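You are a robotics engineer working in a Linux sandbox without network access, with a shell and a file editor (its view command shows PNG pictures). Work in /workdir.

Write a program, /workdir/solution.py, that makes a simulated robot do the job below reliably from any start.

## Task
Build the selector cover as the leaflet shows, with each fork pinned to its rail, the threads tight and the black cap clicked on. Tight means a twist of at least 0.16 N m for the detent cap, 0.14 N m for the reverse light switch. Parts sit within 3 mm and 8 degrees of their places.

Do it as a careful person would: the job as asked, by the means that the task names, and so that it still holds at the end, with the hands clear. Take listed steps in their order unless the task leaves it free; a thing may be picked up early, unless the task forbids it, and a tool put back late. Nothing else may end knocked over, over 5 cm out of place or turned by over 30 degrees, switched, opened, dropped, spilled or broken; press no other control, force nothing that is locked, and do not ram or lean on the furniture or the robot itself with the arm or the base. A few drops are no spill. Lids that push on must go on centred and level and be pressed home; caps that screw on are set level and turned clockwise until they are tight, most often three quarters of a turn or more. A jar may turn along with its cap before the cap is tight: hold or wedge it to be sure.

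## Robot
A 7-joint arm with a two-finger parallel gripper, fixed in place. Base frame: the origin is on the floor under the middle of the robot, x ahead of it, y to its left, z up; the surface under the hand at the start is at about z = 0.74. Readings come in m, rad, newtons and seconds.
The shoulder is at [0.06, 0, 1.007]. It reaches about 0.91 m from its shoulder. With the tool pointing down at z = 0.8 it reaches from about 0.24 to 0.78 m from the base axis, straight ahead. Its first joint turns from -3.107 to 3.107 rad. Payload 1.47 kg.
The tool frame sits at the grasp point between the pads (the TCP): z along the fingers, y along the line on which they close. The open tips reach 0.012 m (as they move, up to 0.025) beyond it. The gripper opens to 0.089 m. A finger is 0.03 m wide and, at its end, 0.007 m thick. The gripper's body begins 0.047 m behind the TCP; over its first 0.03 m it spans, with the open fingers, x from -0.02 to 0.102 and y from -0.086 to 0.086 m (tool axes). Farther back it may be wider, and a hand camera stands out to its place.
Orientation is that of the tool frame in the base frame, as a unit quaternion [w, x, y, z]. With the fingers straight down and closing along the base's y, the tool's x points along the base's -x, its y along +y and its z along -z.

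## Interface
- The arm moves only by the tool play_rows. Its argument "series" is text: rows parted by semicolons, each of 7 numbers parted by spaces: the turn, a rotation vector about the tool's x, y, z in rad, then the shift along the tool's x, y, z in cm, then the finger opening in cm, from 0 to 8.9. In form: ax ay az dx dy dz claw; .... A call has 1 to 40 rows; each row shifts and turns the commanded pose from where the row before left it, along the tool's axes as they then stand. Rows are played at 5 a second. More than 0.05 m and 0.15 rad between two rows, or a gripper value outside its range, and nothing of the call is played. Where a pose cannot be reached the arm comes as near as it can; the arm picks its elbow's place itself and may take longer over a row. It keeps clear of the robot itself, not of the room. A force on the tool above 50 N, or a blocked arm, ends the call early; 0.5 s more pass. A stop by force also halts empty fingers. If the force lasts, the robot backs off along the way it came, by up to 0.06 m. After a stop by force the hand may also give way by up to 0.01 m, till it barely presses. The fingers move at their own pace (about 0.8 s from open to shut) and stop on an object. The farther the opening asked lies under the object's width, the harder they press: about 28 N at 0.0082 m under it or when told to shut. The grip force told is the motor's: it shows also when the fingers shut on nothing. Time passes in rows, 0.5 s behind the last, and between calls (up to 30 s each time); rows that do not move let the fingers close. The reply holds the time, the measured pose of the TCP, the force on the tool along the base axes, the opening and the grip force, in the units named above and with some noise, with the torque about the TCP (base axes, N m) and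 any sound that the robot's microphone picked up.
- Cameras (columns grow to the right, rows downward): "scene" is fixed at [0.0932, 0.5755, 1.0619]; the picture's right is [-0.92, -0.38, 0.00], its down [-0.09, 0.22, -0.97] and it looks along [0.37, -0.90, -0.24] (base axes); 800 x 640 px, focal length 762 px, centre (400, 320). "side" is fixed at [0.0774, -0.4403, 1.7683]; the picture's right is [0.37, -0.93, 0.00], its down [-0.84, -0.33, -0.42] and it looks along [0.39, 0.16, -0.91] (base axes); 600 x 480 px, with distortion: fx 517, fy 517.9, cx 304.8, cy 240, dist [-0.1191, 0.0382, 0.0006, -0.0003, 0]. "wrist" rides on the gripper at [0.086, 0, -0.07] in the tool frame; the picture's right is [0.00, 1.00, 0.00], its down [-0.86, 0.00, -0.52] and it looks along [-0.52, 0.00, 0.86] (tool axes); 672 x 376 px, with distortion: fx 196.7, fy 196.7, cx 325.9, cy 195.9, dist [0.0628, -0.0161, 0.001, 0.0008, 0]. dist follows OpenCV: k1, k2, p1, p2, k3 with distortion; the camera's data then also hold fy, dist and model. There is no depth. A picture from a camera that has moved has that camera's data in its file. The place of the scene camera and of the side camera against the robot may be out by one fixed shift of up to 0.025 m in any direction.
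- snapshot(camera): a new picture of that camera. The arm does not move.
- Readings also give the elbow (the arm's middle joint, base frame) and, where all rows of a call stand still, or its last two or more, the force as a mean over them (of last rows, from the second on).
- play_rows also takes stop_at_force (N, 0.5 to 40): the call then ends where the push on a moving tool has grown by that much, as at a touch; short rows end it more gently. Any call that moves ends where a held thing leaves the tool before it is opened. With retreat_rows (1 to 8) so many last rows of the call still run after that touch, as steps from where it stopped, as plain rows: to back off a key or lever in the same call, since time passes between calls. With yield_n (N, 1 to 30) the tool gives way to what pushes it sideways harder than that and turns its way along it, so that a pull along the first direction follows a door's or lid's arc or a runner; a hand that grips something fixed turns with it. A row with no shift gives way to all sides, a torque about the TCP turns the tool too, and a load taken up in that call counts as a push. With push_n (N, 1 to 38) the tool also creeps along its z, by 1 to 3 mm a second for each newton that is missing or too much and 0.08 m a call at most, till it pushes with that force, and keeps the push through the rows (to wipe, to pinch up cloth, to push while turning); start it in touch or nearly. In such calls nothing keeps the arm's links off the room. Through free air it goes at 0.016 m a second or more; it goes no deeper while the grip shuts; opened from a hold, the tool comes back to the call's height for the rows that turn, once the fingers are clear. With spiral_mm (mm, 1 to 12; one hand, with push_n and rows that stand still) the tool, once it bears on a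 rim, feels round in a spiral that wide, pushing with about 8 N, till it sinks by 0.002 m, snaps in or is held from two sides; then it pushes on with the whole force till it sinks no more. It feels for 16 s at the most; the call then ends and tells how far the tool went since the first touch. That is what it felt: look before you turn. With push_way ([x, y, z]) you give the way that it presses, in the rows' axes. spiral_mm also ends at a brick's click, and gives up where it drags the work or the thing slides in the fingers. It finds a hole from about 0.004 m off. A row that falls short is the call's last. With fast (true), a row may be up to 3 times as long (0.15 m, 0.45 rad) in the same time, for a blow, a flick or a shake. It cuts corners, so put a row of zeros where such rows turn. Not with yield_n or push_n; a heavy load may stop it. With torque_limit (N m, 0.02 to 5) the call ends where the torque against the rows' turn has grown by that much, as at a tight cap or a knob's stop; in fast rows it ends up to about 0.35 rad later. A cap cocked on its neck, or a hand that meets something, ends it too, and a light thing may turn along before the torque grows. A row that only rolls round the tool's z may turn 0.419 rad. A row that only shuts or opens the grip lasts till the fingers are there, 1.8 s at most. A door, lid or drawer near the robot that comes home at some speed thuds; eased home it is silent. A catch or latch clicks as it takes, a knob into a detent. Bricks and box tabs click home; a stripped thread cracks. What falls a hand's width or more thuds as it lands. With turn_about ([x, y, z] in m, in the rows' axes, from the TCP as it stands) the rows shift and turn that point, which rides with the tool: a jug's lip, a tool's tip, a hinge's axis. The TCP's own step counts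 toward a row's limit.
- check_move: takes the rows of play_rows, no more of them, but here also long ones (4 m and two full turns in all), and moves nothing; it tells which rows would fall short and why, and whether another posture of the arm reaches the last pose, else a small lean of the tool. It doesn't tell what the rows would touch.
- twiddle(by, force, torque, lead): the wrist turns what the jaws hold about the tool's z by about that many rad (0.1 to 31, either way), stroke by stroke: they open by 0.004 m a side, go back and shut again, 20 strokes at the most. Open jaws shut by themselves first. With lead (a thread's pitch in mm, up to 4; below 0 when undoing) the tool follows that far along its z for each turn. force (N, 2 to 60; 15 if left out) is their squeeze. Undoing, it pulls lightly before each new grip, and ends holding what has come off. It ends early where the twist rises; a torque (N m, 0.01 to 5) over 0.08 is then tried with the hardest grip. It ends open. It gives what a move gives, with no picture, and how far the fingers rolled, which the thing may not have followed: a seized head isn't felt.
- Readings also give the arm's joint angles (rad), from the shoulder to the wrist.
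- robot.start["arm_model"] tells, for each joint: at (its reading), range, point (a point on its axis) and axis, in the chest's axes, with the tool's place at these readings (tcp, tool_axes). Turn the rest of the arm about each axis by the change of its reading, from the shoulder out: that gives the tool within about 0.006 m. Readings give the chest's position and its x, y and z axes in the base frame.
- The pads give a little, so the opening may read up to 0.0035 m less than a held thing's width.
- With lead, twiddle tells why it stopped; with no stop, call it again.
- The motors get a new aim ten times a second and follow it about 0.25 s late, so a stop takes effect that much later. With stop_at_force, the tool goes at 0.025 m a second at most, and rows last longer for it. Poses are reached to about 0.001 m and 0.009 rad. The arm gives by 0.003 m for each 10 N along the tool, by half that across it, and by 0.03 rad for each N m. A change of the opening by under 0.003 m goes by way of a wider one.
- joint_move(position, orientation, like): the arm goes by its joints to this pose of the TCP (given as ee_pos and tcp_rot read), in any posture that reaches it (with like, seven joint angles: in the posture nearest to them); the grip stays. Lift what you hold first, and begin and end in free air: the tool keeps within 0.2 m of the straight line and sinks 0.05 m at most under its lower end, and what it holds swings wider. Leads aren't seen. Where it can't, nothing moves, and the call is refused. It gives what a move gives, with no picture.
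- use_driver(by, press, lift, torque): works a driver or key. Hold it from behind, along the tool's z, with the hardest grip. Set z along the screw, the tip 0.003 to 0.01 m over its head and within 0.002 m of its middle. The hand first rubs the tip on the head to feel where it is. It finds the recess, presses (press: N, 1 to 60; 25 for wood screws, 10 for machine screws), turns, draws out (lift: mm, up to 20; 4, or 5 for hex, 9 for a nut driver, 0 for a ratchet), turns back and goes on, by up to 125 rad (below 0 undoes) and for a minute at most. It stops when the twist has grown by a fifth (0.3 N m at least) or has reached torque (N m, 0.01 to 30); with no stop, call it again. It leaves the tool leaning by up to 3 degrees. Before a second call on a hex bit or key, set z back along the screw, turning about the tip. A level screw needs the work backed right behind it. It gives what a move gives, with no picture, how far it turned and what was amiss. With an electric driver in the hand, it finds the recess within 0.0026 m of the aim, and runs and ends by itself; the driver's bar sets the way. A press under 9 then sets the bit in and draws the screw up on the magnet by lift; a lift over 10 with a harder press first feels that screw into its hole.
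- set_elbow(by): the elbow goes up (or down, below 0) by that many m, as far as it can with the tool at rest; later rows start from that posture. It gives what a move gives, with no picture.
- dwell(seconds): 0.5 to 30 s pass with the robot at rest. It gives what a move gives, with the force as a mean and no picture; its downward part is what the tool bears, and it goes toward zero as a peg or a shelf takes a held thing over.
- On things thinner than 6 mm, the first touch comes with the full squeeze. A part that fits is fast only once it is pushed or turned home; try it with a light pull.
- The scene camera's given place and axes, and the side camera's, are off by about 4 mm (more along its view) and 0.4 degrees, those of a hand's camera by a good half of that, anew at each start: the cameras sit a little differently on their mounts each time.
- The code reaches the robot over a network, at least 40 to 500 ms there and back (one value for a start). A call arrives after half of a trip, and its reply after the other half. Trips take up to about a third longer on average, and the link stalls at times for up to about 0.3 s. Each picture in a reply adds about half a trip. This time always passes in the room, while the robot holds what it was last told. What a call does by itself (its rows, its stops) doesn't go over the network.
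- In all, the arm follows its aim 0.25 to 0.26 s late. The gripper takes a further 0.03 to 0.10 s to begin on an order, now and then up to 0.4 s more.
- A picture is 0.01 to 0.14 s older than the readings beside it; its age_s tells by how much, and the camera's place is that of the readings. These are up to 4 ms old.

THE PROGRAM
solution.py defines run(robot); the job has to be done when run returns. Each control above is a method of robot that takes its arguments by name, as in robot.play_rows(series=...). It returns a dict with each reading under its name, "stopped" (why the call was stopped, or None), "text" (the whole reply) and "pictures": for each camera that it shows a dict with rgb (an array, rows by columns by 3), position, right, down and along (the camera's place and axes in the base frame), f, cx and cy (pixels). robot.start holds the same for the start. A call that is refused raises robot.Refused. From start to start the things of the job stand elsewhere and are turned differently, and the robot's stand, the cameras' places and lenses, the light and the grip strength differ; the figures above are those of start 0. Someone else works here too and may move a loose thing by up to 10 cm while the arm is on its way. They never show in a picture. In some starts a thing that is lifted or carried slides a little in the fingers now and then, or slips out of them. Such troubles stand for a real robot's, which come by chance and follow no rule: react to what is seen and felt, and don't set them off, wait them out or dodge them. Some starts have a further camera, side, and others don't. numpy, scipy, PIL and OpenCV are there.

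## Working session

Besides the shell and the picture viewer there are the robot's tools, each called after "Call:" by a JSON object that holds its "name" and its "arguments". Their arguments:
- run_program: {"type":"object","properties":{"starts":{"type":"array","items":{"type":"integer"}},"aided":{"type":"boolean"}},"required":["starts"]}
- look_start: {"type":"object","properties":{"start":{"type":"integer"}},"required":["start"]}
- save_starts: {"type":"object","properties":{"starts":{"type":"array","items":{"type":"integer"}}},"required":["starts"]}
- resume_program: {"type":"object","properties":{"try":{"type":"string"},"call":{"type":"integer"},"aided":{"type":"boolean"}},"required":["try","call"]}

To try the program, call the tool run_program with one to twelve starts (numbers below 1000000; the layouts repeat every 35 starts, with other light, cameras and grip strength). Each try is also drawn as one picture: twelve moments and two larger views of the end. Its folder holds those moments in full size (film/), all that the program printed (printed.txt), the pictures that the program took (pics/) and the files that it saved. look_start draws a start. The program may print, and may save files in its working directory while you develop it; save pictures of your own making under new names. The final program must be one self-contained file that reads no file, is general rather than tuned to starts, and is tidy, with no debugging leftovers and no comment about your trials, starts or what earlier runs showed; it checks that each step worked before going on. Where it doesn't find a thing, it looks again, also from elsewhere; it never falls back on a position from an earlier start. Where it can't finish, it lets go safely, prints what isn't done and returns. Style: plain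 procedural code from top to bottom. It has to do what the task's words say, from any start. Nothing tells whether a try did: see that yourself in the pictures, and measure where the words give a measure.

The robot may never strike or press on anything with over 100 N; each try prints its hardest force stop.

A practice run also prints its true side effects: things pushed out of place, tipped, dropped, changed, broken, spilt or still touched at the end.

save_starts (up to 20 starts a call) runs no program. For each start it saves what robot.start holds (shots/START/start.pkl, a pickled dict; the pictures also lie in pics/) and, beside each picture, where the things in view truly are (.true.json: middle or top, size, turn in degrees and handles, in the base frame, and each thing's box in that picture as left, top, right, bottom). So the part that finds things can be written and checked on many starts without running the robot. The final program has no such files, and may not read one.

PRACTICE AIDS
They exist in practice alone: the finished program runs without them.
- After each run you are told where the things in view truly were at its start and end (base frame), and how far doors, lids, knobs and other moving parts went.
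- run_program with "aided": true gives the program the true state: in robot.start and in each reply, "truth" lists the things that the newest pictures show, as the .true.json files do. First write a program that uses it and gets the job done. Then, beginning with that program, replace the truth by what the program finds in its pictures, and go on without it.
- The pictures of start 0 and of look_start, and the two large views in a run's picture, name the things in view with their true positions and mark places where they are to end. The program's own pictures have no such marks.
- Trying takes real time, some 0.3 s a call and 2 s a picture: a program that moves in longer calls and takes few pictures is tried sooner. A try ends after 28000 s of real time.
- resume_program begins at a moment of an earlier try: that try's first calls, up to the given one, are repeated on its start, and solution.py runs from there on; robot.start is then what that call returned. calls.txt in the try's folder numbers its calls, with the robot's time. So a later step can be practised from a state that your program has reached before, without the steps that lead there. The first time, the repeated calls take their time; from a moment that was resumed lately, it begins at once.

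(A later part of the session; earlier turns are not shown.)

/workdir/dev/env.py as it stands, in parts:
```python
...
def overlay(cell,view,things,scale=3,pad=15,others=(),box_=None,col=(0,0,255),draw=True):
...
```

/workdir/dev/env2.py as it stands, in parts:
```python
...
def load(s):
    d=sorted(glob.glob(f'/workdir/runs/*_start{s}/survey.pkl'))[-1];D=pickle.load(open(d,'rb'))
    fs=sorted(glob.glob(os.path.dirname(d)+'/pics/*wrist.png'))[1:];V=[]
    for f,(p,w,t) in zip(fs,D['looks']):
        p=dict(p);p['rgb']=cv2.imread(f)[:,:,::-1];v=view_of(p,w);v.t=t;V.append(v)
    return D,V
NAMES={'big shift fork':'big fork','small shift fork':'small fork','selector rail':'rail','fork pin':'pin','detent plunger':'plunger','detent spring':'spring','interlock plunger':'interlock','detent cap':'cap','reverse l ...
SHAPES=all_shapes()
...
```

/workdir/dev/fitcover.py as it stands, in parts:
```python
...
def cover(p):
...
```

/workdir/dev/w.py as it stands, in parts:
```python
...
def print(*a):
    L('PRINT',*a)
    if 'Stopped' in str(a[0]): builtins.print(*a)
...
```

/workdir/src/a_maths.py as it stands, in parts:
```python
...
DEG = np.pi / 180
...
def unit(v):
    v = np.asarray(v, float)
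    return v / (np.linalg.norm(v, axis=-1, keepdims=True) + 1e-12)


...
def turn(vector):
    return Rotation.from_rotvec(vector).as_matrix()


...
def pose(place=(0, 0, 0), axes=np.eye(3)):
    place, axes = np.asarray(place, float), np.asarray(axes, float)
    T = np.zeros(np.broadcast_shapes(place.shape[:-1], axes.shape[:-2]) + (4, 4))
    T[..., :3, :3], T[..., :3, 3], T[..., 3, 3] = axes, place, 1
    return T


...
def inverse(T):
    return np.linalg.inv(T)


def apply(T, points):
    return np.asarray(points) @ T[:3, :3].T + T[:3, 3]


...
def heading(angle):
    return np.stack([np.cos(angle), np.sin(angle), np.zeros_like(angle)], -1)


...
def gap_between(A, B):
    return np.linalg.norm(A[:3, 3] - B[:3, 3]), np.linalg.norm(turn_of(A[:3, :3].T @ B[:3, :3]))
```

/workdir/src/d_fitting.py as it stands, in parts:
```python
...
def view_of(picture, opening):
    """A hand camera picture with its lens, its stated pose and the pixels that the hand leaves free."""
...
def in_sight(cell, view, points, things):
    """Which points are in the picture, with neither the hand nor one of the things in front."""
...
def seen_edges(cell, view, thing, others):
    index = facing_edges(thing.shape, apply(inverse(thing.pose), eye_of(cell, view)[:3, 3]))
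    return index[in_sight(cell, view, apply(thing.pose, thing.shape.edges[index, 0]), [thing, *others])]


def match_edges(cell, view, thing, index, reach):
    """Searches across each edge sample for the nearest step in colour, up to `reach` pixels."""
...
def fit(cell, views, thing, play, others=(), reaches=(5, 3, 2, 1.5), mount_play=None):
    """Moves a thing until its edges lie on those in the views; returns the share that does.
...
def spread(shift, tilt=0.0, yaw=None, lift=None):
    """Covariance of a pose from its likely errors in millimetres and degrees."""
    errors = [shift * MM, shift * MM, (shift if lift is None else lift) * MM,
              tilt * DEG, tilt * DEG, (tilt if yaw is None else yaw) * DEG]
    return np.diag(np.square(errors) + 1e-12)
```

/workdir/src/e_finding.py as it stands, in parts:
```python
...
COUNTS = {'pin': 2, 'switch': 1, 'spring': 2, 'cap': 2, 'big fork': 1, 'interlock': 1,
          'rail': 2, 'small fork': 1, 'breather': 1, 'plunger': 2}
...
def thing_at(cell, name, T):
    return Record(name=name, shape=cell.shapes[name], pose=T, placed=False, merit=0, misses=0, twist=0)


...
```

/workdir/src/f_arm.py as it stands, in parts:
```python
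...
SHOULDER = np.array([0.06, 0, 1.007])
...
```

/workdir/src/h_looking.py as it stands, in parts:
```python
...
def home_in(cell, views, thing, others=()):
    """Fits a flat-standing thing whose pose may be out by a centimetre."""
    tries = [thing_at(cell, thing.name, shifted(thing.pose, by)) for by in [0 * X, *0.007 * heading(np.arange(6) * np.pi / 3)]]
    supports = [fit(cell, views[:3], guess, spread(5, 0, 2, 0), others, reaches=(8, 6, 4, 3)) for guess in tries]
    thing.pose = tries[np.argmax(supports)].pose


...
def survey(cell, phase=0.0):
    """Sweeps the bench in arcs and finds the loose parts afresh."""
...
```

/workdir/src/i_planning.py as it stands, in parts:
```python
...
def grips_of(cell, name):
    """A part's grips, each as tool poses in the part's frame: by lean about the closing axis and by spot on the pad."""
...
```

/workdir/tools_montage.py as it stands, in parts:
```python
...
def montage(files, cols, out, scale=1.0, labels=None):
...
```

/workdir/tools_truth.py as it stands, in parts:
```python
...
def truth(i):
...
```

```bash
cd /workdir; cat dev/t5.py dev/sum.sh dev/lg.sh dev/p.py tools_truth.py tmp/g1.py | cut -c1-260; ls runs/027_start11 | head -30; grep -h "HEARD.*left\|slipped" runs/02[57]*/log.txt | cut -c1-150; grep -l "slipped" runs/02[57]*/log.txt
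```

```text
exec(open('/workdir/dev/env2.py').read())
ims=[];lab=[];os.makedirs('/workdir/tmp/found',exist_ok=True)
for s in map(int,sys.argv[1:]):
    cell,V=mock(s);t2=time.time();T=truth(s%35);msg=[];big=cell.large
    found,patches=find_parts(cell,V,cell.places,[n for n,c in COUNTS.items() for _ in range(c)],big)
    t3=time.time()
    pickle.dump([(f.name,f.pose,f.merit) for f in found],open(f'/workdir/tmp/found/{s}.pkl','wb'))
    for t in T:
        name=NAMES.get(t['name'])
        if name in(None,'cover'): continue
        c=[(np.linalg.norm(middle_of(th)-t['centre']),th) for th in found if th.name==name]
        d,th=min(c,key=lambda x:x[0]) if c else (1,None)
        tilt=np.arccos(th.pose[2,2])/DEG if th else 0
        ok=d<(0.005 if name=='rail' else 0.003) and (abs(tilt-t['tilt'])<(25 if name=='spring' else 10) or name=='interlock' or (name=='spring' and tilt>160) or (name=='rail' and abs(180-tilt-t['tilt'])<10))
        if ok: continue
        R=turn(t['yaw']*DEG*Z)@(turn(np.pi/2*Y) if name=='interlock' else np.eye(3));u=thing_at(cell,name,pose(np.array(t['centre'])-R@SHAPES[name].middle,R));weigh(cell,V,u,big,spread(3,12))
        near=nearest_views(cell,V,np.array(t['centre']),4,big)
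        msg.append('\n    %s tilt %d/%d d %.0f m %.2f | true m %.2f'%(name,t['tilt'],tilt,d*1000,th.merit if th else 0,u.merit))
        for v in near[:2]:
            px=pixels_of(cell,v,np.array(t['centre']));x,y=np.clip(px-45,0,[672-90,376-90]).astype(int)
            ims.append(overlay(cell,v,[th if d<0.03 else u],2,box_=(x,y,x+90,y+90),draw=d<0.03));lab.append('%d %s'%(s,name))
    print(s,len(V),'t %.1f'%(t3-t2),'left',len(patches),''.join(msg),flush=True)
if ims: montage(ims,8,'/workdir/tmp/m%s.png'%sys.argv[1],labels=lab)
#!/bin/bash
# usage: sum.sh RUNNUMBER : setbacks and ends of all starts of a run
for d in $(ls -d /workdir/runs/$1_start* | sort -V); do echo "## ${d##*/} $(grep -c '=== STEP' $d/log.txt) steps, $(tail -1 $d/log.txt | cut -c1-60) tw $(grep -o 'tighten -> [0-9.-]*' $d/log.txt | cut -c12-15 | tr '\n' ' ')"
grep -E "PRINT|Error|left the|thud|crack|REFUSED|NOROUTE|WARN" $d/log.txt | grep -v Stopped | sed -E 's/ +/ /g; s/^([0-9]+) [0-9]+ [0-9]+ /\1 /; s/PRINT //' | awk '{k=$0; sub(/^[0-9]+ /,"",k); if(!(k in n)){o[++c]=k; f[k]=$1}; n[k]++} END{for(i=1;i<=c;i++) pri
#!/bin/bash
# usage: lg.sh RUNDIRPREFIX [from-step] [maxlines] : compact log
d=$(ls -d /workdir/runs/$1 | tail -1)
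sed -n "/=== STEP ${2:-0} /,\$p" $d/log.txt | grep -v -E "held d|press_home -> |home_rail step|press_home step|screw_down step|-> False$|locate [a-z ]*$|lower_in|slide_in" | sed -E 's/stopped in row [0-9]*: the force on the tool changed by as m[a-z ]*/force /;
# p.py run_start:call[z] ... : snapshots (z = zoom on the middle)
import sys,glob,cv2,numpy as np
sys.path.insert(0,'/workdir')
from tools_montage import montage
def pic(r,c):
    run='/workdir/runs/'+r.replace('_','_start')
    snaps=[int(l.split()[0]) for l in open(run+'/calls.txt') if 'snapshot' in l]
    fs=sorted(glob.glob(run+'/pics/*wrist.png'),key=lambda f:int(f.split('/')[-1].split('_')[0]))[-len(snaps):]
    snaps=snaps[-len(fs):]
    k=max(i for i,x in enumerate(snaps) if x<=c);return cv2.imread(fs[k]),snaps[k]
if __name__=='__main__':
    ims=[];lab=[]
    for a in sys.argv[1:]:
        if ':' in a: r,a=a.split(':')
        im,k=pic(r,int(a.rstrip('z')))
        ims.append(cv2.resize(im[120:270,192:460],(538,301),interpolation=cv2.INTER_CUBIC) if a.endswith('z') else cv2.resize(im,(538,301),interpolation=cv2.INTER_AREA));lab.append('%s:%d'%(r,k))
    montage(ims,3,'/workdir/tmp/a.png',labels=lab)
import json, glob, numpy as np
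def truth(i):
    out=[]
    for c in ('scene','wrist','side'):
        try: t=json.load(open(f'shots/{i}/pics/000_{c}.true.json'))['things']
        except FileNotFoundError: continue
        for x in t:
            if not any(y['name']==x['name'] and np.allclose(y['centre'],x['centre'],atol=2e-3) for y in out): out.append(x)
    return out
exec(open('/workdir/dev/env2.py').read())
import gzip
def undump(name,shapes=SHAPES):
    class Un(pickle.Unpickler):
        def persistent_load(s,n): return shapes[n]
    return Un(gzip.open(name)).load()
for s in (10,15,14,4,11):
    D=undump(f'/workdir/runs/027_start{s}/state0.gz');c=D['cell'];B=inverse(c['bench'])
    st=pickle.load(open(f'/workdir/shots/{s}/start.pkl','rb'))
    print(s,'shoulder',apply(B,SHOULDER).round(2),'cover',apply(B,c['cover'].pose[:3,3]).round(2),'leaflet',apply(B,c['large'][1].pose[:3,3]).round(2),{k:np.round(v['position'],2).tolist() for k,v in st['pictures'].items() if k!='wrist'},'bench yaw %.0f'%(bear
    if s==10:
        L=pickle.load(open(f'/workdir/runs/027_start{s}/looks.pkl','rb'));snaps=[int(l.split()[0]) for l in open(f'/workdir/runs/027_start{s}/calls.txt') if 'snapshot' in l]
        for cc,l in zip(snaps,L):
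            if 1592<cc<1604: print(cc,apply(B,np.array(l[0]['position'])).round(3),(np.array(l[0]['along'])@c['bench'][:3,:3]).round(2))
    if s==15:
        L=pickle.load(open(f'/workdir/runs/027_start{s}/looks.pkl','rb'));snaps=[int(l.split()[0]) for l in open(f'/workdir/runs/027_start{s}/calls.txt') if 'snapshot' in l]
        for cc,l in zip(snaps,L):
            if cc<20 or 452<cc<466 or 522<cc<538:
                p=l[0];T=pose(p['position'],axes_from(np.array(p['along']),np.array(p['right'])))@inverse(CAMERA);print(cc,stance_of(T).round(2),end=' ')
calls.txt
film
film.png
held.pkl
log.txt
looks.pkl
pics
printed.txt
solution.py
state0.gz
state1.gz
state2.gz
survey0.pkl
277 500 164   HEARD ['stopped in row 8: the held thing left the tool; the commanded pose is now the measured one']
277 503 164  PRINT rail: the rail slipped out of the fingers
526 886 133   HEARD ['stopped in row 11: the held thing left the tool; the commanded pose is now the measured one']
526 889 133  PRINT plunger: the plunger slipped out of the fingers
715 1192 193   HEARD ['stopped in row 1: the held thing left the tool; the commanded pose is now the measured one']
715 1193 193  PRINT plunger: the plunger slipped out of the fingers
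139 239 99   HEARD ['stopped in row 1: the held thing left the tool; the commanded pose is now the measured one']
139 240 99  PRINT small fork: the small fork slipped out of the fingers
310 472 113   HEARD ['stopped in row 1: the held thing left the tool; the commanded pose is now the measured one']
310 473 113  PRINT big fork: the big fork slipped out of the fingers
308 496 89    HEARD ['stopped in row 1: the held thing left the tool; the commanded pose is now the measured one']
308 497 89  PRINT rail: the rail slipped out of the fingers
408 650 99   HEARD ['stopped in row 8: the held thing left the tool; the commanded pose is now the measured one']
408 652 99  PRINT rail: the rail slipped out of the fingers
445 705 103   HEARD ['stopped in row 8: the held thing left the tool; the commanded pose is now the measured one']
445 708 103  PRINT rail: the rail slipped out of the fingers
483 765 108   HEARD ['stopped in row 8: the held thing left the tool; the commanded pose is now the measured one']
483 768 108  PRINT rail: the rail slipped out of the fingers
runs/025_start23/log.txt
runs/027_start14/log.txt
runs/027_start15/log.txt
runs/027_start8/log.txt
runs/027_start9/log.txt
```

```bash
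cd /workdir; grep -n "PRINT" runs/027_start11/log.txt | cut -c1-140 | head -20; grep -h "find_fixtures ->" runs/02[57]*/log.txt | cut -c1-120
```

```text
50:208 364 97  PRINT rail: the cover is not where it was
67:273 482 107  PRINT rail: the cover is not where it was
70:292 510 111  PRINT rail: the cover is not where it was
73:311 538 116  PRINT rail: the cover is not where it was
76:329 566 120  PRINT rail: the cover is not where it was
79:347 596 125  PRINT rail: the cover is not where it was
82:366 627 130  PRINT rail: the cover is not where it was
85:385 658 135  PRINT rail: the cover is not where it was
88:403 686 140  PRINT rail: the cover is not where it was
91:421 715 145  PRINT rail: the cover is not where it was
92:421 715 145  PRINT Stopped: the rail could not be fitted. Not done: rail, rail, pin, pin, interlock, plunger, plunger, spring, spring, ca
24 57 18  find_fixtures -> mount [-0.37 -1.4  -5.6 ] cover [ 523.88 -335.25  740.  ] r[ -0.    -0.   -94.52]
29 62 18  find_fixtures -> mount [-0.61  1.45  2.72] cover [516.98 172.   740.  ] r[-0.    0.   53.65]
24 59 19  find_fixtures -> mount [ 1.47 -1.61 -3.11] cover [598.59 354.54 740.  ] r[ -0.    -0.   -45.22]
25 62 21  find_fixtures -> mount [ 0.25  1.09 -4.01] cover [449.78   8.23 740.  ] r[   0.     0.  -159.7]
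25 59 19  find_fixtures -> mount [-1.7  -1.72  0.79] cover [648.37 217.57 740.  ] r[ 0.  -0.  47.9]
26 61 21  find_fixtures -> mount [ 0.18 -0.52 -2.39] cover [486.19 525.21 740.  ] r[ -0.     0.   -51.44]
24 57 19  find_fixtures -> mount [ 0.12 -0.49 -0.71] cover [ 527.73 -230.02  740.  ] r[ -0.     0.   -90.01]
27 56 19  find_fixtures -> mount [-0.53  2.12  0.95] cover [470.34 400.33 740.  ] r[  0.     0.   -45.03]
25 63 16  find_fixtures -> mount [1.62 0.77 1.23] cover [392.27 460.94 740.  ] r[  0.     0.   -45.03]
26 61 18  find_fixtures -> mount [ 0.88 -0.65  1.21] cover [ 531.62 -274.97  740.  ] r[  -0.      0.   -172.96]
26 58 19  find_fixtures -> mount [1.26 1.16 0.78] cover [533.25 223.67 740.  ] r[   0.     -0.   -138.76]
27 58 20  find_fixtures -> mount [ 0.5  -1.67 -1.7 ] cover [571.05 317.04 740.  ] r[  0.     0.   -45.04]
26 57 16  find_fixtures -> mount [-2.07 -0.11 -0.3 ] cover [433.7  439.52 740.  ] r[   0.      0.   -127.65]
28 59 17  find_fixtures -> mount [-1.28 -0.51 -1.38] cover [279.91 528.11 740.  ] r[0.   0.   0.05]
25 54 17  find_fixtures -> mount [ 0.97 -0.43 -0.47] cover [504.66 309.6  740.  ] r[  0.    -0.   -46.58]
24 58 17  find_fixtures -> mount [ 2.14 -0.72  1.69] cover [610.9 355.3 740. ] r[  0.    -0.   -43.68]
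23 48 16  find_fixtures -> mount [1.54 1.24 3.53] cover [535.75 281.64 740.  ] r[  0.    -0.   -44.97]
23 52 17  find_fixtures -> mount [-0.19 -0.99  0.13] cover [472.98 215.67 740.  ] r[  0.    0.  -43.6]
```

```bash
cd /workdir; cat > dev/env3.py <<'E'
exec(open('/workdir/dev/env2.py').read())
import gzip
GR={}
def undump(name,shapes=SHAPES):
    class Un(pickle.Unpickler):
        def persistent_load(s,n): return shapes[n]
    return Un(gzip.open(name)).load()
def rdir(r): return '/workdir/runs/'+r.replace('_','_start')
def state(r,k,grips=False):
    D=undump(rdir(r)+f'/state{k}.gz');cell=Record(**dict(dict(shunned=[],upset=False,crisp=1.0),**D['cell']));cell.shapes=SHAPES;cell.places=np.float64(D['places'])
    if grips:
        if not GR: GR.update({n:grips_of(cell,n) for n in COUNTS})
        cell.grips=GR
    return cell
def run_views(r,lo,hi):
    run=rdir(r);L=pickle.load(open(run+'/looks.pkl','rb'))
    snaps=[int(l.split()[0]) for l in open(run+'/calls.txt') if 'snapshot' in l]
    fs=sorted(glob.glob(run+'/pics/*wrist.png'),key=lambda f:int(f.split('/')[-1].split('_')[0]))[-len(snaps):]
    V=[]
    for c,f,(p,w,t) in zip(snaps,fs,L):
        if lo<=c<=hi:
            p=dict(p);p['rgb']=cv2.imread(f)[:,:,::-1];v=view_of(p,w);v.call=c;V.append(v)
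    return V
E
cat > tmp/c1.py <<'E'
exec(open('/workdir/dev/env3.py').read())
for d in sorted(glob.glob('/workdir/runs/02[57]_start*')):
    r=d.split('/')[-1].replace('start','')
    cell=state(r,0);n=int([l for l in open(d+'/log.txt') if 'find_fixtures ->' in l][0].split()[0])
    V=run_views(r,0,n)[-5:];c=thing_at(cell,'cover',cell.cover.pose)
    s=fit(cell,V,c,spread(1.5,0,1,0),reaches=(4,3,2,1.5))
    M=[match_edges(cell,v,c,seen_edges(cell,v,c,[]),1.5) for v in V]
    st=np.concatenate([m.strength for m in M]);off=np.concatenate([m.off for m in M]);pk=np.sqrt(st/(1-st))
    g=np.float32(V[0].rgb);hp=g-cv2.GaussianBlur(g,(0,0),1)
    print(r,'sup %.2f'%s,'peak',np.percentile(pk,[25,50,75,90]).round(2),'exp %.2f'%np.mean(np.exp(-off[st>0.3]**2)),'mean %.0f'%g.mean(),'noise %.2f'%(1.48*np.median(abs(hp))))
E
python tmp/c1.py; sed -n 44,66p runs/027_start11/log.txt | cut -c1-160
```

```text
025_0 sup 0.73 peak [2.96 4.8  6.86 9.07] exp 0.82 mean 103 noise 0.95
025_1 sup 0.72 peak [ 2.91  5.3   7.5  10.11] exp 0.81 mean 166 noise 1.11
025_2 sup 0.76 peak [ 3.34  5.42  8.05 11.15] exp 0.83 mean 124 noise 1.06
025_23 sup 0.65 peak [1.88 3.4  4.97 6.99] exp 0.78 mean 118 noise 0.98
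025_3 sup 0.71 peak [2.76 4.8  6.75 8.86] exp 0.81 mean 125 noise 0.98
025_5 sup 0.77 peak [ 3.42  5.56  7.84 10.62] exp 0.84 mean 126 noise 0.99
025_6 sup 0.67 peak [2.17 3.57 5.3  7.03] exp 0.79 mean 102 noise 0.93
025_7 sup 0.69 peak [2.5  4.23 6.19 8.31] exp 0.80 mean 100 noise 0.91
027_10 sup 0.69 peak [2.4  3.83 5.45 7.22] exp 0.80 mean 107 noise 0.98
027_11 sup 0.61 peak [1.76 2.97 4.19 5.72] exp 0.76 mean 95 noise 0.90
027_12 sup 0.71 peak [2.49 4.49 6.8  9.55] exp 0.81 mean 116 noise 0.93
027_13 sup 0.75 peak [ 3.49  5.87  8.59 11.44] exp 0.82 mean 135 noise 1.17
027_14 sup 0.69 peak [2.5  4.24 6.03 8.25] exp 0.80 mean 111 noise 0.96
027_15 sup 0.62 peak [1.91 3.28 4.63 6.27] exp 0.75 mean 113 noise 0.93
027_16 sup 0.62 peak [2.1  3.63 5.5  7.62] exp 0.75 mean 111 noise 0.99
027_4 sup 0.71 peak [2.41 3.91 5.56 7.33] exp 0.82 mean 111 noise 0.93
027_8 sup 0.73 peak [ 3.4   5.74  8.68 11.94] exp 0.81 mean 114 noise 1.14
027_9 sup 0.70 peak [2.43 4.17 6.36 8.79] exp 0.81 mean 100 noise 0.92
197 343 94  locate -> <rail [ 344. -622.  759.] tilt 179 m0.46>
197 343 95  next_move -> <plan c0.3 lift 0.0 hold [23.   -0.   20.07] r[-0.4  0.4 90. ]>
197 343 95  pick_up <rail [ 344. -622.  759.] tilt 179 m0.46> <plan c0.3 lift 0.0 hold [23.   -0.   20.07] r[-0.4  0.4 90. ]>
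201 353 95   shut_on -> w 11.5 f 18 F [0.4, 0.4, 0.0]
202 355 96  slide_in step:rail <plan c0.3 lift 0.0 hold [23.   -0.   20.07] r[-0.4  0.4 90. ]>
208 364 96   held d [-0.4  0.   0.2] sw -0.3 ev 50 alt +1 (2.5,) TRUE [ 0.3  0.3 -0.1] tilt 1 vs 179
208 364 97  PRINT rail: the cover is not where it was
208 364 97  recover
209 367 97   refind_cover
222 390 101   put_aside
222 390 101    set_down <plan c0.0 lift 0.0 hold [22.3   0.02 20.36] r[-0.68  0.07 89.98]>
228 397 101     held d [-0.3  0.1  0.4] sw -0.3 ev 78 alt -1 (2.5,) TRUE [ 1.5 -0.7 -0.8] tilt 2 vs 179
232 406 101      STOP stopped in row 7: the force on the tool changed by as much a F [0.6, 0.1, -3.0] left 3.0
232 406 101     feel -> True tool [-140.32 -335.67   29.3 ] F [-0.61 -0.03 -3.  ]
234 409 102  clear_corridor [ 558. -209.  780.] tilt 0
242 419 102  locate rail
248 428 103  locate -> <rail [274. 135. 750.] tilt 6 m0.53>
248 428 104  next_move -> <plan c0.7 lift 0.0 hold [22.39 -0.   22.73] r[-118.75  118.27  -13.78]>
248 428 104  pick_up <rail [274. 135. 750.] tilt 6 m0.53> <plan c0.7 lift 0.0 hold [22.39 -0.   22.73] r[-118.75  118.27  -13.78]>
255 444 104   shut_on -> w 11.5 f 16 F [-0.4, 0.4, -0.2]
256 446 104  slide_in step:rail <plan c0.7 lift 0.0 hold [22.39 -0.   22.73] r[-118.75  118.27  -13.78]>
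262 453 105   held d [ 0. -0. -0.] sw 0.2 ev 35 alt +5 (2.5,) TRUE [ 0.2  0.6 -1. ] tilt 1 vs 2
267 473 106   feel -> False tool [-33.56 -82.01  57.4 ] F [-0.31  0.74 -3.4 ]
```

```bash
cd /workdir; cat > tmp/c2.py <<'E'
exec(open('/workdir/dev/env3.py').read())
cell=state('027_11',2);ims=[]
for lo,hi in((203,208),(268,273)):
    V=run_views('027_11',lo,hi);c=thing_at(cell,'cover',cell.cover.pose)
    print([v.call for v in V],[in_sight(cell,v,apply(c.pose,c.shape.edges[::9,0]),[]).mean().round(2) for v in V])
    s=fit(cell,V,c,spread(1.5,0,1,0),cell.parts,reaches=(4,3,2,1.5));print(s,c.outline,gap_between(c.pose,cell.cover.pose))
    ims+=[overlay(cell,V[0],[c],2,box_=(100,0,572,250),others=cell.parts)]
montage(ims,2,'tmp/a.png')
E
python tmp/c2.py
```

```text
[204, 206, 208] [np.float64(0.86), np.float64(0.86), np.float64(0.85)]
0.4497140443298041 8944.774373327711 (np.float64(0.00013156645433398548), np.float64(3.865515778522413e-05))
[271, 273] [np.float64(0.86), np.float64(0.93)]
0.46781969653129946 6476.735700214973 (np.float64(0.00020408235225914708), np.float64(5.85434058170801e-05))
```

View /workdir/tmp/a.png

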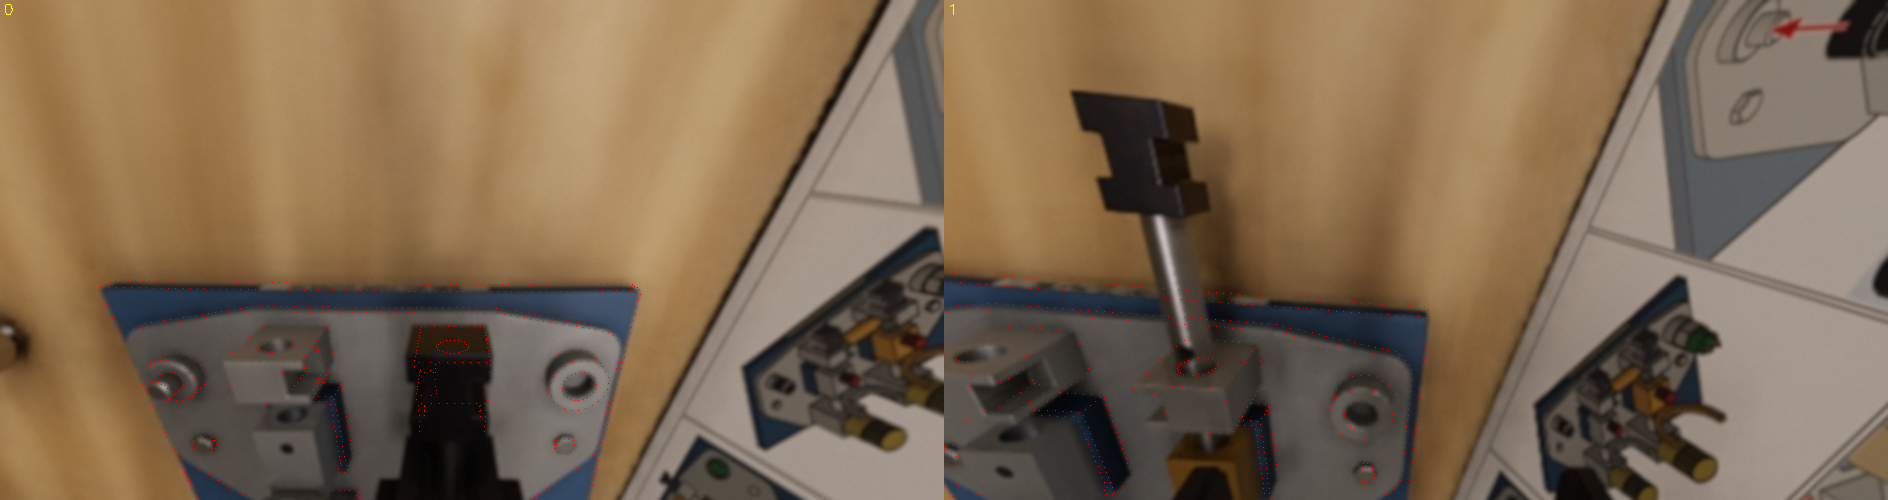

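```bash
cd /workdir; cat > tmp/c3.py <<'E'
exec(open('/workdir/dev/env3.py').read())
for r in ('027_11','027_15','025_5','025_0'):
    d=rdir(r);cell=state(r,0);n=int([l for l in open(d+'/log.txt') if 'find_fixtures ->' in l][0].split()[0])
    V=run_views(r,0,n)[-5:]
    out=[]
    for T in (pose(0*X,turn(np.pi*Z)),pose([0.02,0.01,0]),pose([0.005,0,0]),pose([0,0.03,0],turn(0.3*Z))):
        c=thing_at(cell,'cover',cell.cover.pose@T);home_in(cell,V,c);out.append((round(fit(cell,V,c,spread(3,0,2,0),reaches=(4,3,2,1.5)),2),round(gap_between(c.pose,cell.cover.pose)[0]*1000,1)))
    print(r,out)
for d in sorted(glob.glob('/workdir/runs/027_start*')):
    for h in pickle.load(open(d+'/held.pkl','rb')):
        e,a=max(h['hyp'][1:]);g=e-h['hyp'][0][0]
        if g>22:
            t=h['truth'];T=h['tool']@h['before'];m=SHAPES[h['name']].middle
            print(d[-7:],h['call'],h['name'],'ev %.0f gain %.0f'%(h['hyp'][0][0],g),a,'true-before',((apply(inverse(h['tool']),np.array(t['centre']))-apply(h['before'],m))*1000).round(1),'tilt',t['tilt'],'%.0f'%(np.arccos(T[2,2])/DEG))
E
python tmp/c3.py; bash dev/lg.sh 027_start9 1 14 | cut -c1-170
```

```text
027_11 [(np.float64(0.25), np.float64(0.2)), (np.float64(0.13), np.float64(25.3)), (np.float64(0.61), np.float64(0.0)), (np.float64(0.12), np.float64(25.1))]
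027_15 [(np.float64(0.25), np.float64(0.2)), (np.float64(0.13), np.float64(29.6)), (np.float64(0.62), np.float64(0.0)), (np.float64(0.13), np.float64(25.0))]
025_5 [(np.float64(0.33), np.float64(0.2)), (np.float64(0.21), np.float64(23.4)), (np.float64(0.77), np.float64(0.0)), (np.float64(0.17), np.float64(25.3))]
025_0 [(np.float64(0.3), np.float64(0.1)), (np.float64(0.21), np.float64(20.6)), (np.float64(0.73), np.float64(0.0)), (np.float64(0.16), np.float64(27.0))]
start13 464 rail ev 9 gain 76 (2.5,) true-before [ 1.6  0.3 -1.4] tilt 90 90
start15 169 small fork ev 41 gain 28 (1, -7) true-before [ 0.6 -0.1  2.3] tilt 3 0
start16 299 rail ev 14 gain 27 (2.5,) true-before [-0.5  0.3 -2.7] tilt 4 1
start16 431 pin ev 8 gain 23 (1, 15) true-before [ 3.7 -0.2 -3.4] tilt 25 0
_start9 275 rail ev -17 gain 99 (8,) true-before [-0.3  0.5  3.2] tilt 3 4
106 184 69 === STEP 1 small fork
112 192 70 locate -> <small fork [798 217 740.] tilt 0 m0.61>
112 192 72 next_move -> <plan c7.0 lift 0.0 hold [7 0 29.34] r[-0 -150 -0.]>
112 192 72 pick_up
119 208 72 shut_on -> w 38.0 f 22 F [-0.4, -0.8, 2.0]
120 210 72 set_down <plan c7.0 lift 0.0 hold [7 0 29.34] r[-0 -150 -0.]>
131 225 72 STOP force F [-0.1, -0.3, 0.3] left 3.7
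131 225 72 feel -> True tool [-222.15 113.35 38.7 ] F [0.13 -0.29 0.3 ]
141 236 73 locate -> <small fork [383 447 750.] tilt 0 m0.55>
141 236 73 next_move -> <plan c0.5 lift 0.0 hold [15 0 32.06] r[127.28 127.28 0 ]>
141 236 73 pick_up
148 248 73 shut_on -> w 24.2 f 23 F [0.3, -0.4, 0.1]
159 264 74 STOP force F [-0.9, -1.3, 0.2] left 1.7
159 264 74 feel -> True tool [33.06 -24.25 59 ] F [0.24 -1.56 0.2 ]
```

```bash
cd /workdir; cat > tmp/c4.py <<'E'
exec(open('/workdir/dev/env2.py').read())
rows=[]
for s in range(35):
    T=truth(s);B=[t for t in T if 'board' in t['name']]
    if len(B)<2: print(s,'boards',len(B));continue
    a,b=[np.array(t['centre']) for t in sorted(B,key=lambda t:t['name'])];x=unit((b-a)*[1,1,0]);y=np.cross(Z,x);o=(a+b)/2
    yaw=B[0]['yaw']*DEG;x=heading(np.array(yaw));y=np.cross(Z,x)
    P=np.array([[(np.array(t['centre'])-o)@x,(np.array(t['centre'])-o)@y] for t in T if t['name'] in NAMES and 'cover' not in t['name']])
    r=[np.hypot(t['centre'][0]-0.06,t['centre'][1]) for t in T if t['name'] in NAMES];az=[np.arctan2(t['centre'][1],t['centre'][0]-0.06) for t in T if t['name'] in NAMES]
    c=[t for t in T if t['name']=='selector cover'][0];lf=[t for t in T if 'leaflet' in t['name']]
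    f=lambda p:np.array([(np.array(p)-o)@x,(np.array(p)-o)@y]).round(2)
    print(s,len(P),'along',P[:,0].min().round(2),P[:,0].max().round(2),'depth',P[:,1].min().round(2),P[:,1].max().round(2),'r %.2f-%.2f az %.2f %.2f'%(min(r),max(r),min(az),max(az)),'b',f(a),f(b),'cover',f(c['centre']),'sh',f(SHOULDER),'lf',f(lf[0]['centre']) if lf else '')
E
python tmp/c4.py
```

```text
0 boards 0
1 boards 0
2 boards 0
3 boards 0
4 boards 0
5 boards 0
6 boards 0
7 boards 0
8 boards 0
9 boards 0
10 boards 0
11 boards 0
12 boards 0
13 boards 0
14 boards 0
15 boards 0
16 boards 0
17 boards 0
18 boards 0
19 boards 0
20 boards 0
21 boards 0
22 boards 0
23 boards 0
24 boards 0
25 boards 0
26 boards 0
27 boards 0
28 boards 0
29 boards 0
30 boards 0
31 boards 0
32 boards 0
33 boards 0
34 boards 0
```

```bash
cd /workdir; cat > tmp/c4.py <<'E'
exec(open('/workdir/dev/env2.py').read())
for s in range(21):
    T=truth(s);D=pickle.load(open(sorted(glob.glob(f'/workdir/runs/*_start{s}/survey.pkl'))[-1],'rb'));B=inverse(D['bench'])
    P=apply(B,[t['centre'] for t in T if t['name'] in NAMES and 'cover' not in t['name']])
    r=[np.hypot(t['centre'][0]-0.06,t['centre'][1]) for t in T if t['name'] in NAMES];az=[np.arctan2(t['centre'][1],t['centre'][0]-0.06) for t in T if t['name'] in NAMES]
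    f=lambda p:apply(B,p)[:2].round(2)
    print(s,len(P),'along',P[:,0].min().round(2),P[:,0].max().round(2),'depth',P[:,1].min().round(2),P[:,1].max().round(2),'r %.2f-%.2f az %.2f %.2f'%(min(r),max(r),min(az),max(az)),*[f(D['fix'][n][:3,3]) for n in('left board','right board','cover','leaflet')],'sh',f(SHOULDER))
print({t['name'] for t in T})
E
python tmp/c4.py;  bash dev/lg.sh 027_start9 1 30 | tail -16| cut -c1-170
```

```text
0 15 along -0.45 0.29 depth 0.02 0.35 r 0.22-0.80 az -1.04 0.36 [-0.28  0.19] [0.28 0.19] [0.01 0.27] [-0.13  0.46] sh [-0.33 -0.19]
1 15 along -0.42 0.35 depth 0.01 0.37 r 0.30-0.80 az -0.23 1.35 [-0.28  0.19] [0.28 0.19] [0.01 0.19] [-0.11  0.49] sh [-0.19 -0.25]
2 15 along -0.4 0.34 depth 0.03 0.35 r 0.40-0.83 az -0.02 1.24 [-0.27  0.17] [0.27 0.19] [-0.01  0.27] [-0.1   0.45] sh [-0.13 -0.37]
3 15 along -0.47 0.47 depth 0.02 0.35 r 0.34-0.84 az -0.24 1.21 [-0.28  0.18] [0.28 0.19] [0.03 0.26] [0.03 0.46] sh [-0.22 -0.32]
4 15 along -0.32 0.39 depth 0.02 0.37 r 0.40-0.81 az -0.04 1.16 [-0.27  0.19] [0.27 0.19] [0.01 0.29] [0.09 0.44] sh [-0.13 -0.36]
5 15 along -0.33 0.45 depth 0.03 0.37 r 0.41-0.80 az 0.08 1.54 [-0.28  0.19] [0.28 0.2 ] [-0.01  0.32] [-0.06  0.48] sh [ 0.07 -0.35]
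6 15 along -0.39 0.45 depth 0.03 0.36 r 0.32-0.74 az -1.14 0.46 [-0.28  0.19] [0.28 0.2 ] [0.   0.28] [0.07 0.48] sh [-0.21 -0.19]
7 15 along -0.41 0.4 depth 0.02 0.34 r 0.35-0.69 az 0.06 1.61 [-0.27  0.19] [0.27 0.19] [0.02 0.27] [0.06 0.47] sh [ 0.01 -0.3 ]
8 15 along -0.32 0.44 depth 0.04 0.36 r 0.32-0.71 az -0.15 1.28 [-0.27  0.19] [0.27 0.18] [0.01 0.28] [0.05 0.45] sh [-0.13 -0.26]
9 15 along -0.44 0.42 depth 0.02 0.37 r 0.37-0.77 az -0.13 1.40 [-0.28  0.19] [0.28 0.19] [0.01 0.14] [-0.01  0.46] sh [-0.14 -0.31]
10 15 along -0.39 0.46 depth 0.04 0.36 r 0.38-0.75 az 0.08 1.63 [-0.28  0.19] [0.28 0.19] [0.02 0.26] [-0.09  0.45] sh [ 0.11 -0.31]
11 15 along -0.35 0.4 depth 0.02 0.37 r 0.24-0.74 az -1.16 0.43 [-0.27  0.2 ] [0.27 0.19] [0.05 0.28] [-0.08  0.44] sh [-0.24 -0.18]
12 15 along -0.42 0.33 depth 0.02 0.36 r 0.37-0.86 az -0.09 1.25 [-0.27  0.2 ] [0.27 0.19] [-0.02  0.14] [-0.08  0.45] sh [-0.21 -0.35]
13 15 along -0.28 0.45 depth 0.04 0.36 r 0.35-0.77 az -0.10 1.10 [-0.28  0.17] [0.28 0.19] [0.01 0.27] [-0.12  0.45] sh [-0.12 -0.31]
14 15 along -0.42 0.47 depth -0.0 0.34 r 0.33-0.69 az -0.02 1.50 [-0.28  0.18] [0.28 0.19] [-0.04  0.25] [-0.07  0.46] sh [ 0.04 -0.32]
15 15 along -0.45 0.36 depth 0.02 0.33 r 0.28-0.74 az 0.50 2.06 [-0.27  0.2 ] [0.27 0.19] [0.01 0.28] [0.05 0.49] sh [-0.23 -0.25]
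16 15 along -0.43 0.46 depth 0.04 0.36 r 0.30-0.69 az -0.16 1.47 [-0.28  0.2 ] [0.28 0.17] [0.01 0.27] [0.07 0.44] sh [-0.1  -0.26]
17 15 along -0.45 0.43 depth 0.03 0.35 r 0.39-0.76 az 0.25 1.69 [-0.27  0.19] [0.27 0.19] [-0.01  0.19] [0.09 0.39] sh [ 0.11 -0.31]
18 15 along -0.44 0.37 depth 0.02 0.35 r 0.23-0.80 az -0.29 1.10 [-0.28  0.19] [0.28 0.19] [-0.01  0.32] [0.06 0.46] sh [ 0.27 -0.19]
19 15 along -0.4 0.37 depth 0.04 0.35 r 0.36-0.75 az -0.14 1.30 [-0.26  0.15] [0.26 0.2 ] [-0.01  0.27] [-0.09  0.43] sh [-0.18 -0.31]
20 15 along -0.44 0.45 depth 0.04 0.3 r 0.35-0.70 az 0.03 1.61 [-0.27  0.19] [0.27 0.2 ] [-0.01  0.29] [-0.04  0.49] sh [ 0.02 -0.3 ]
{'detent plunger', 'fork pin', 'interlock plunger', 'selector cover', 'small shift fork', 'reverse light switch', 'selector rail', 'detent spring', 'breather cap', 'detent cap', 'big shift fork'}
167 274 74 inspect -> [-0.35 0.32 0.63] r[-0.03 0.12 -0.1 ]
167 274 74 === STEP 2 rail
167 274 74 clear_corridor [406 194 780.] tilt 0
179 290 75 locate -> <rail [757 -129 752.] tilt 91 m0.62>
179 290 77 next_move -> <plan c0.6 lift 0.0 hold [-23 0 18.07] r[-68.87 -68.87 -69.54]>
179 290 77 pick_up
186 303 77 shut_on -> w 11.6 f 19 F [-0.6, 0.2, 1.6]
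201 332 78 feel -> False tool [-34.18 -83.26 60.1 ] F [1.26 -0.46 -1.7 ]
207 339 78 inspect -> [0.85 -44.01 -0.12] r[0.45 -88.82 0.13]
219 357 79 inspect -> [-0.62 -44.12 -0.71] r[0.39 -44.13 -0.48]
234 376 80 inspect -> [-0.01 -43.62 -0.58] r[0.27 -0.57 0.19]
234 376 80 poke <rail [376 162 779.] tilt 1 m0.62> [358.6 144.31 775.3 ] [689.65 724.14 -0 ] 0.0436 7
240 386 80 STOP force F [-0.3, -0.4, -0.3] left 45.4
240 386 80 feel -> True tool [-35.04 -138.25 60.1 ] F [0.06 -0.5 -0.3 ]
241 393 81 F [-1.1, -1.1, -0.2]
241 393 81 SPIRAL [-37.08 -100.01 62.2 ] ['the tool went since the first touch: [0.0246, 0.0293, 0.0025]'] stopped in row 3: it sank and bea
```

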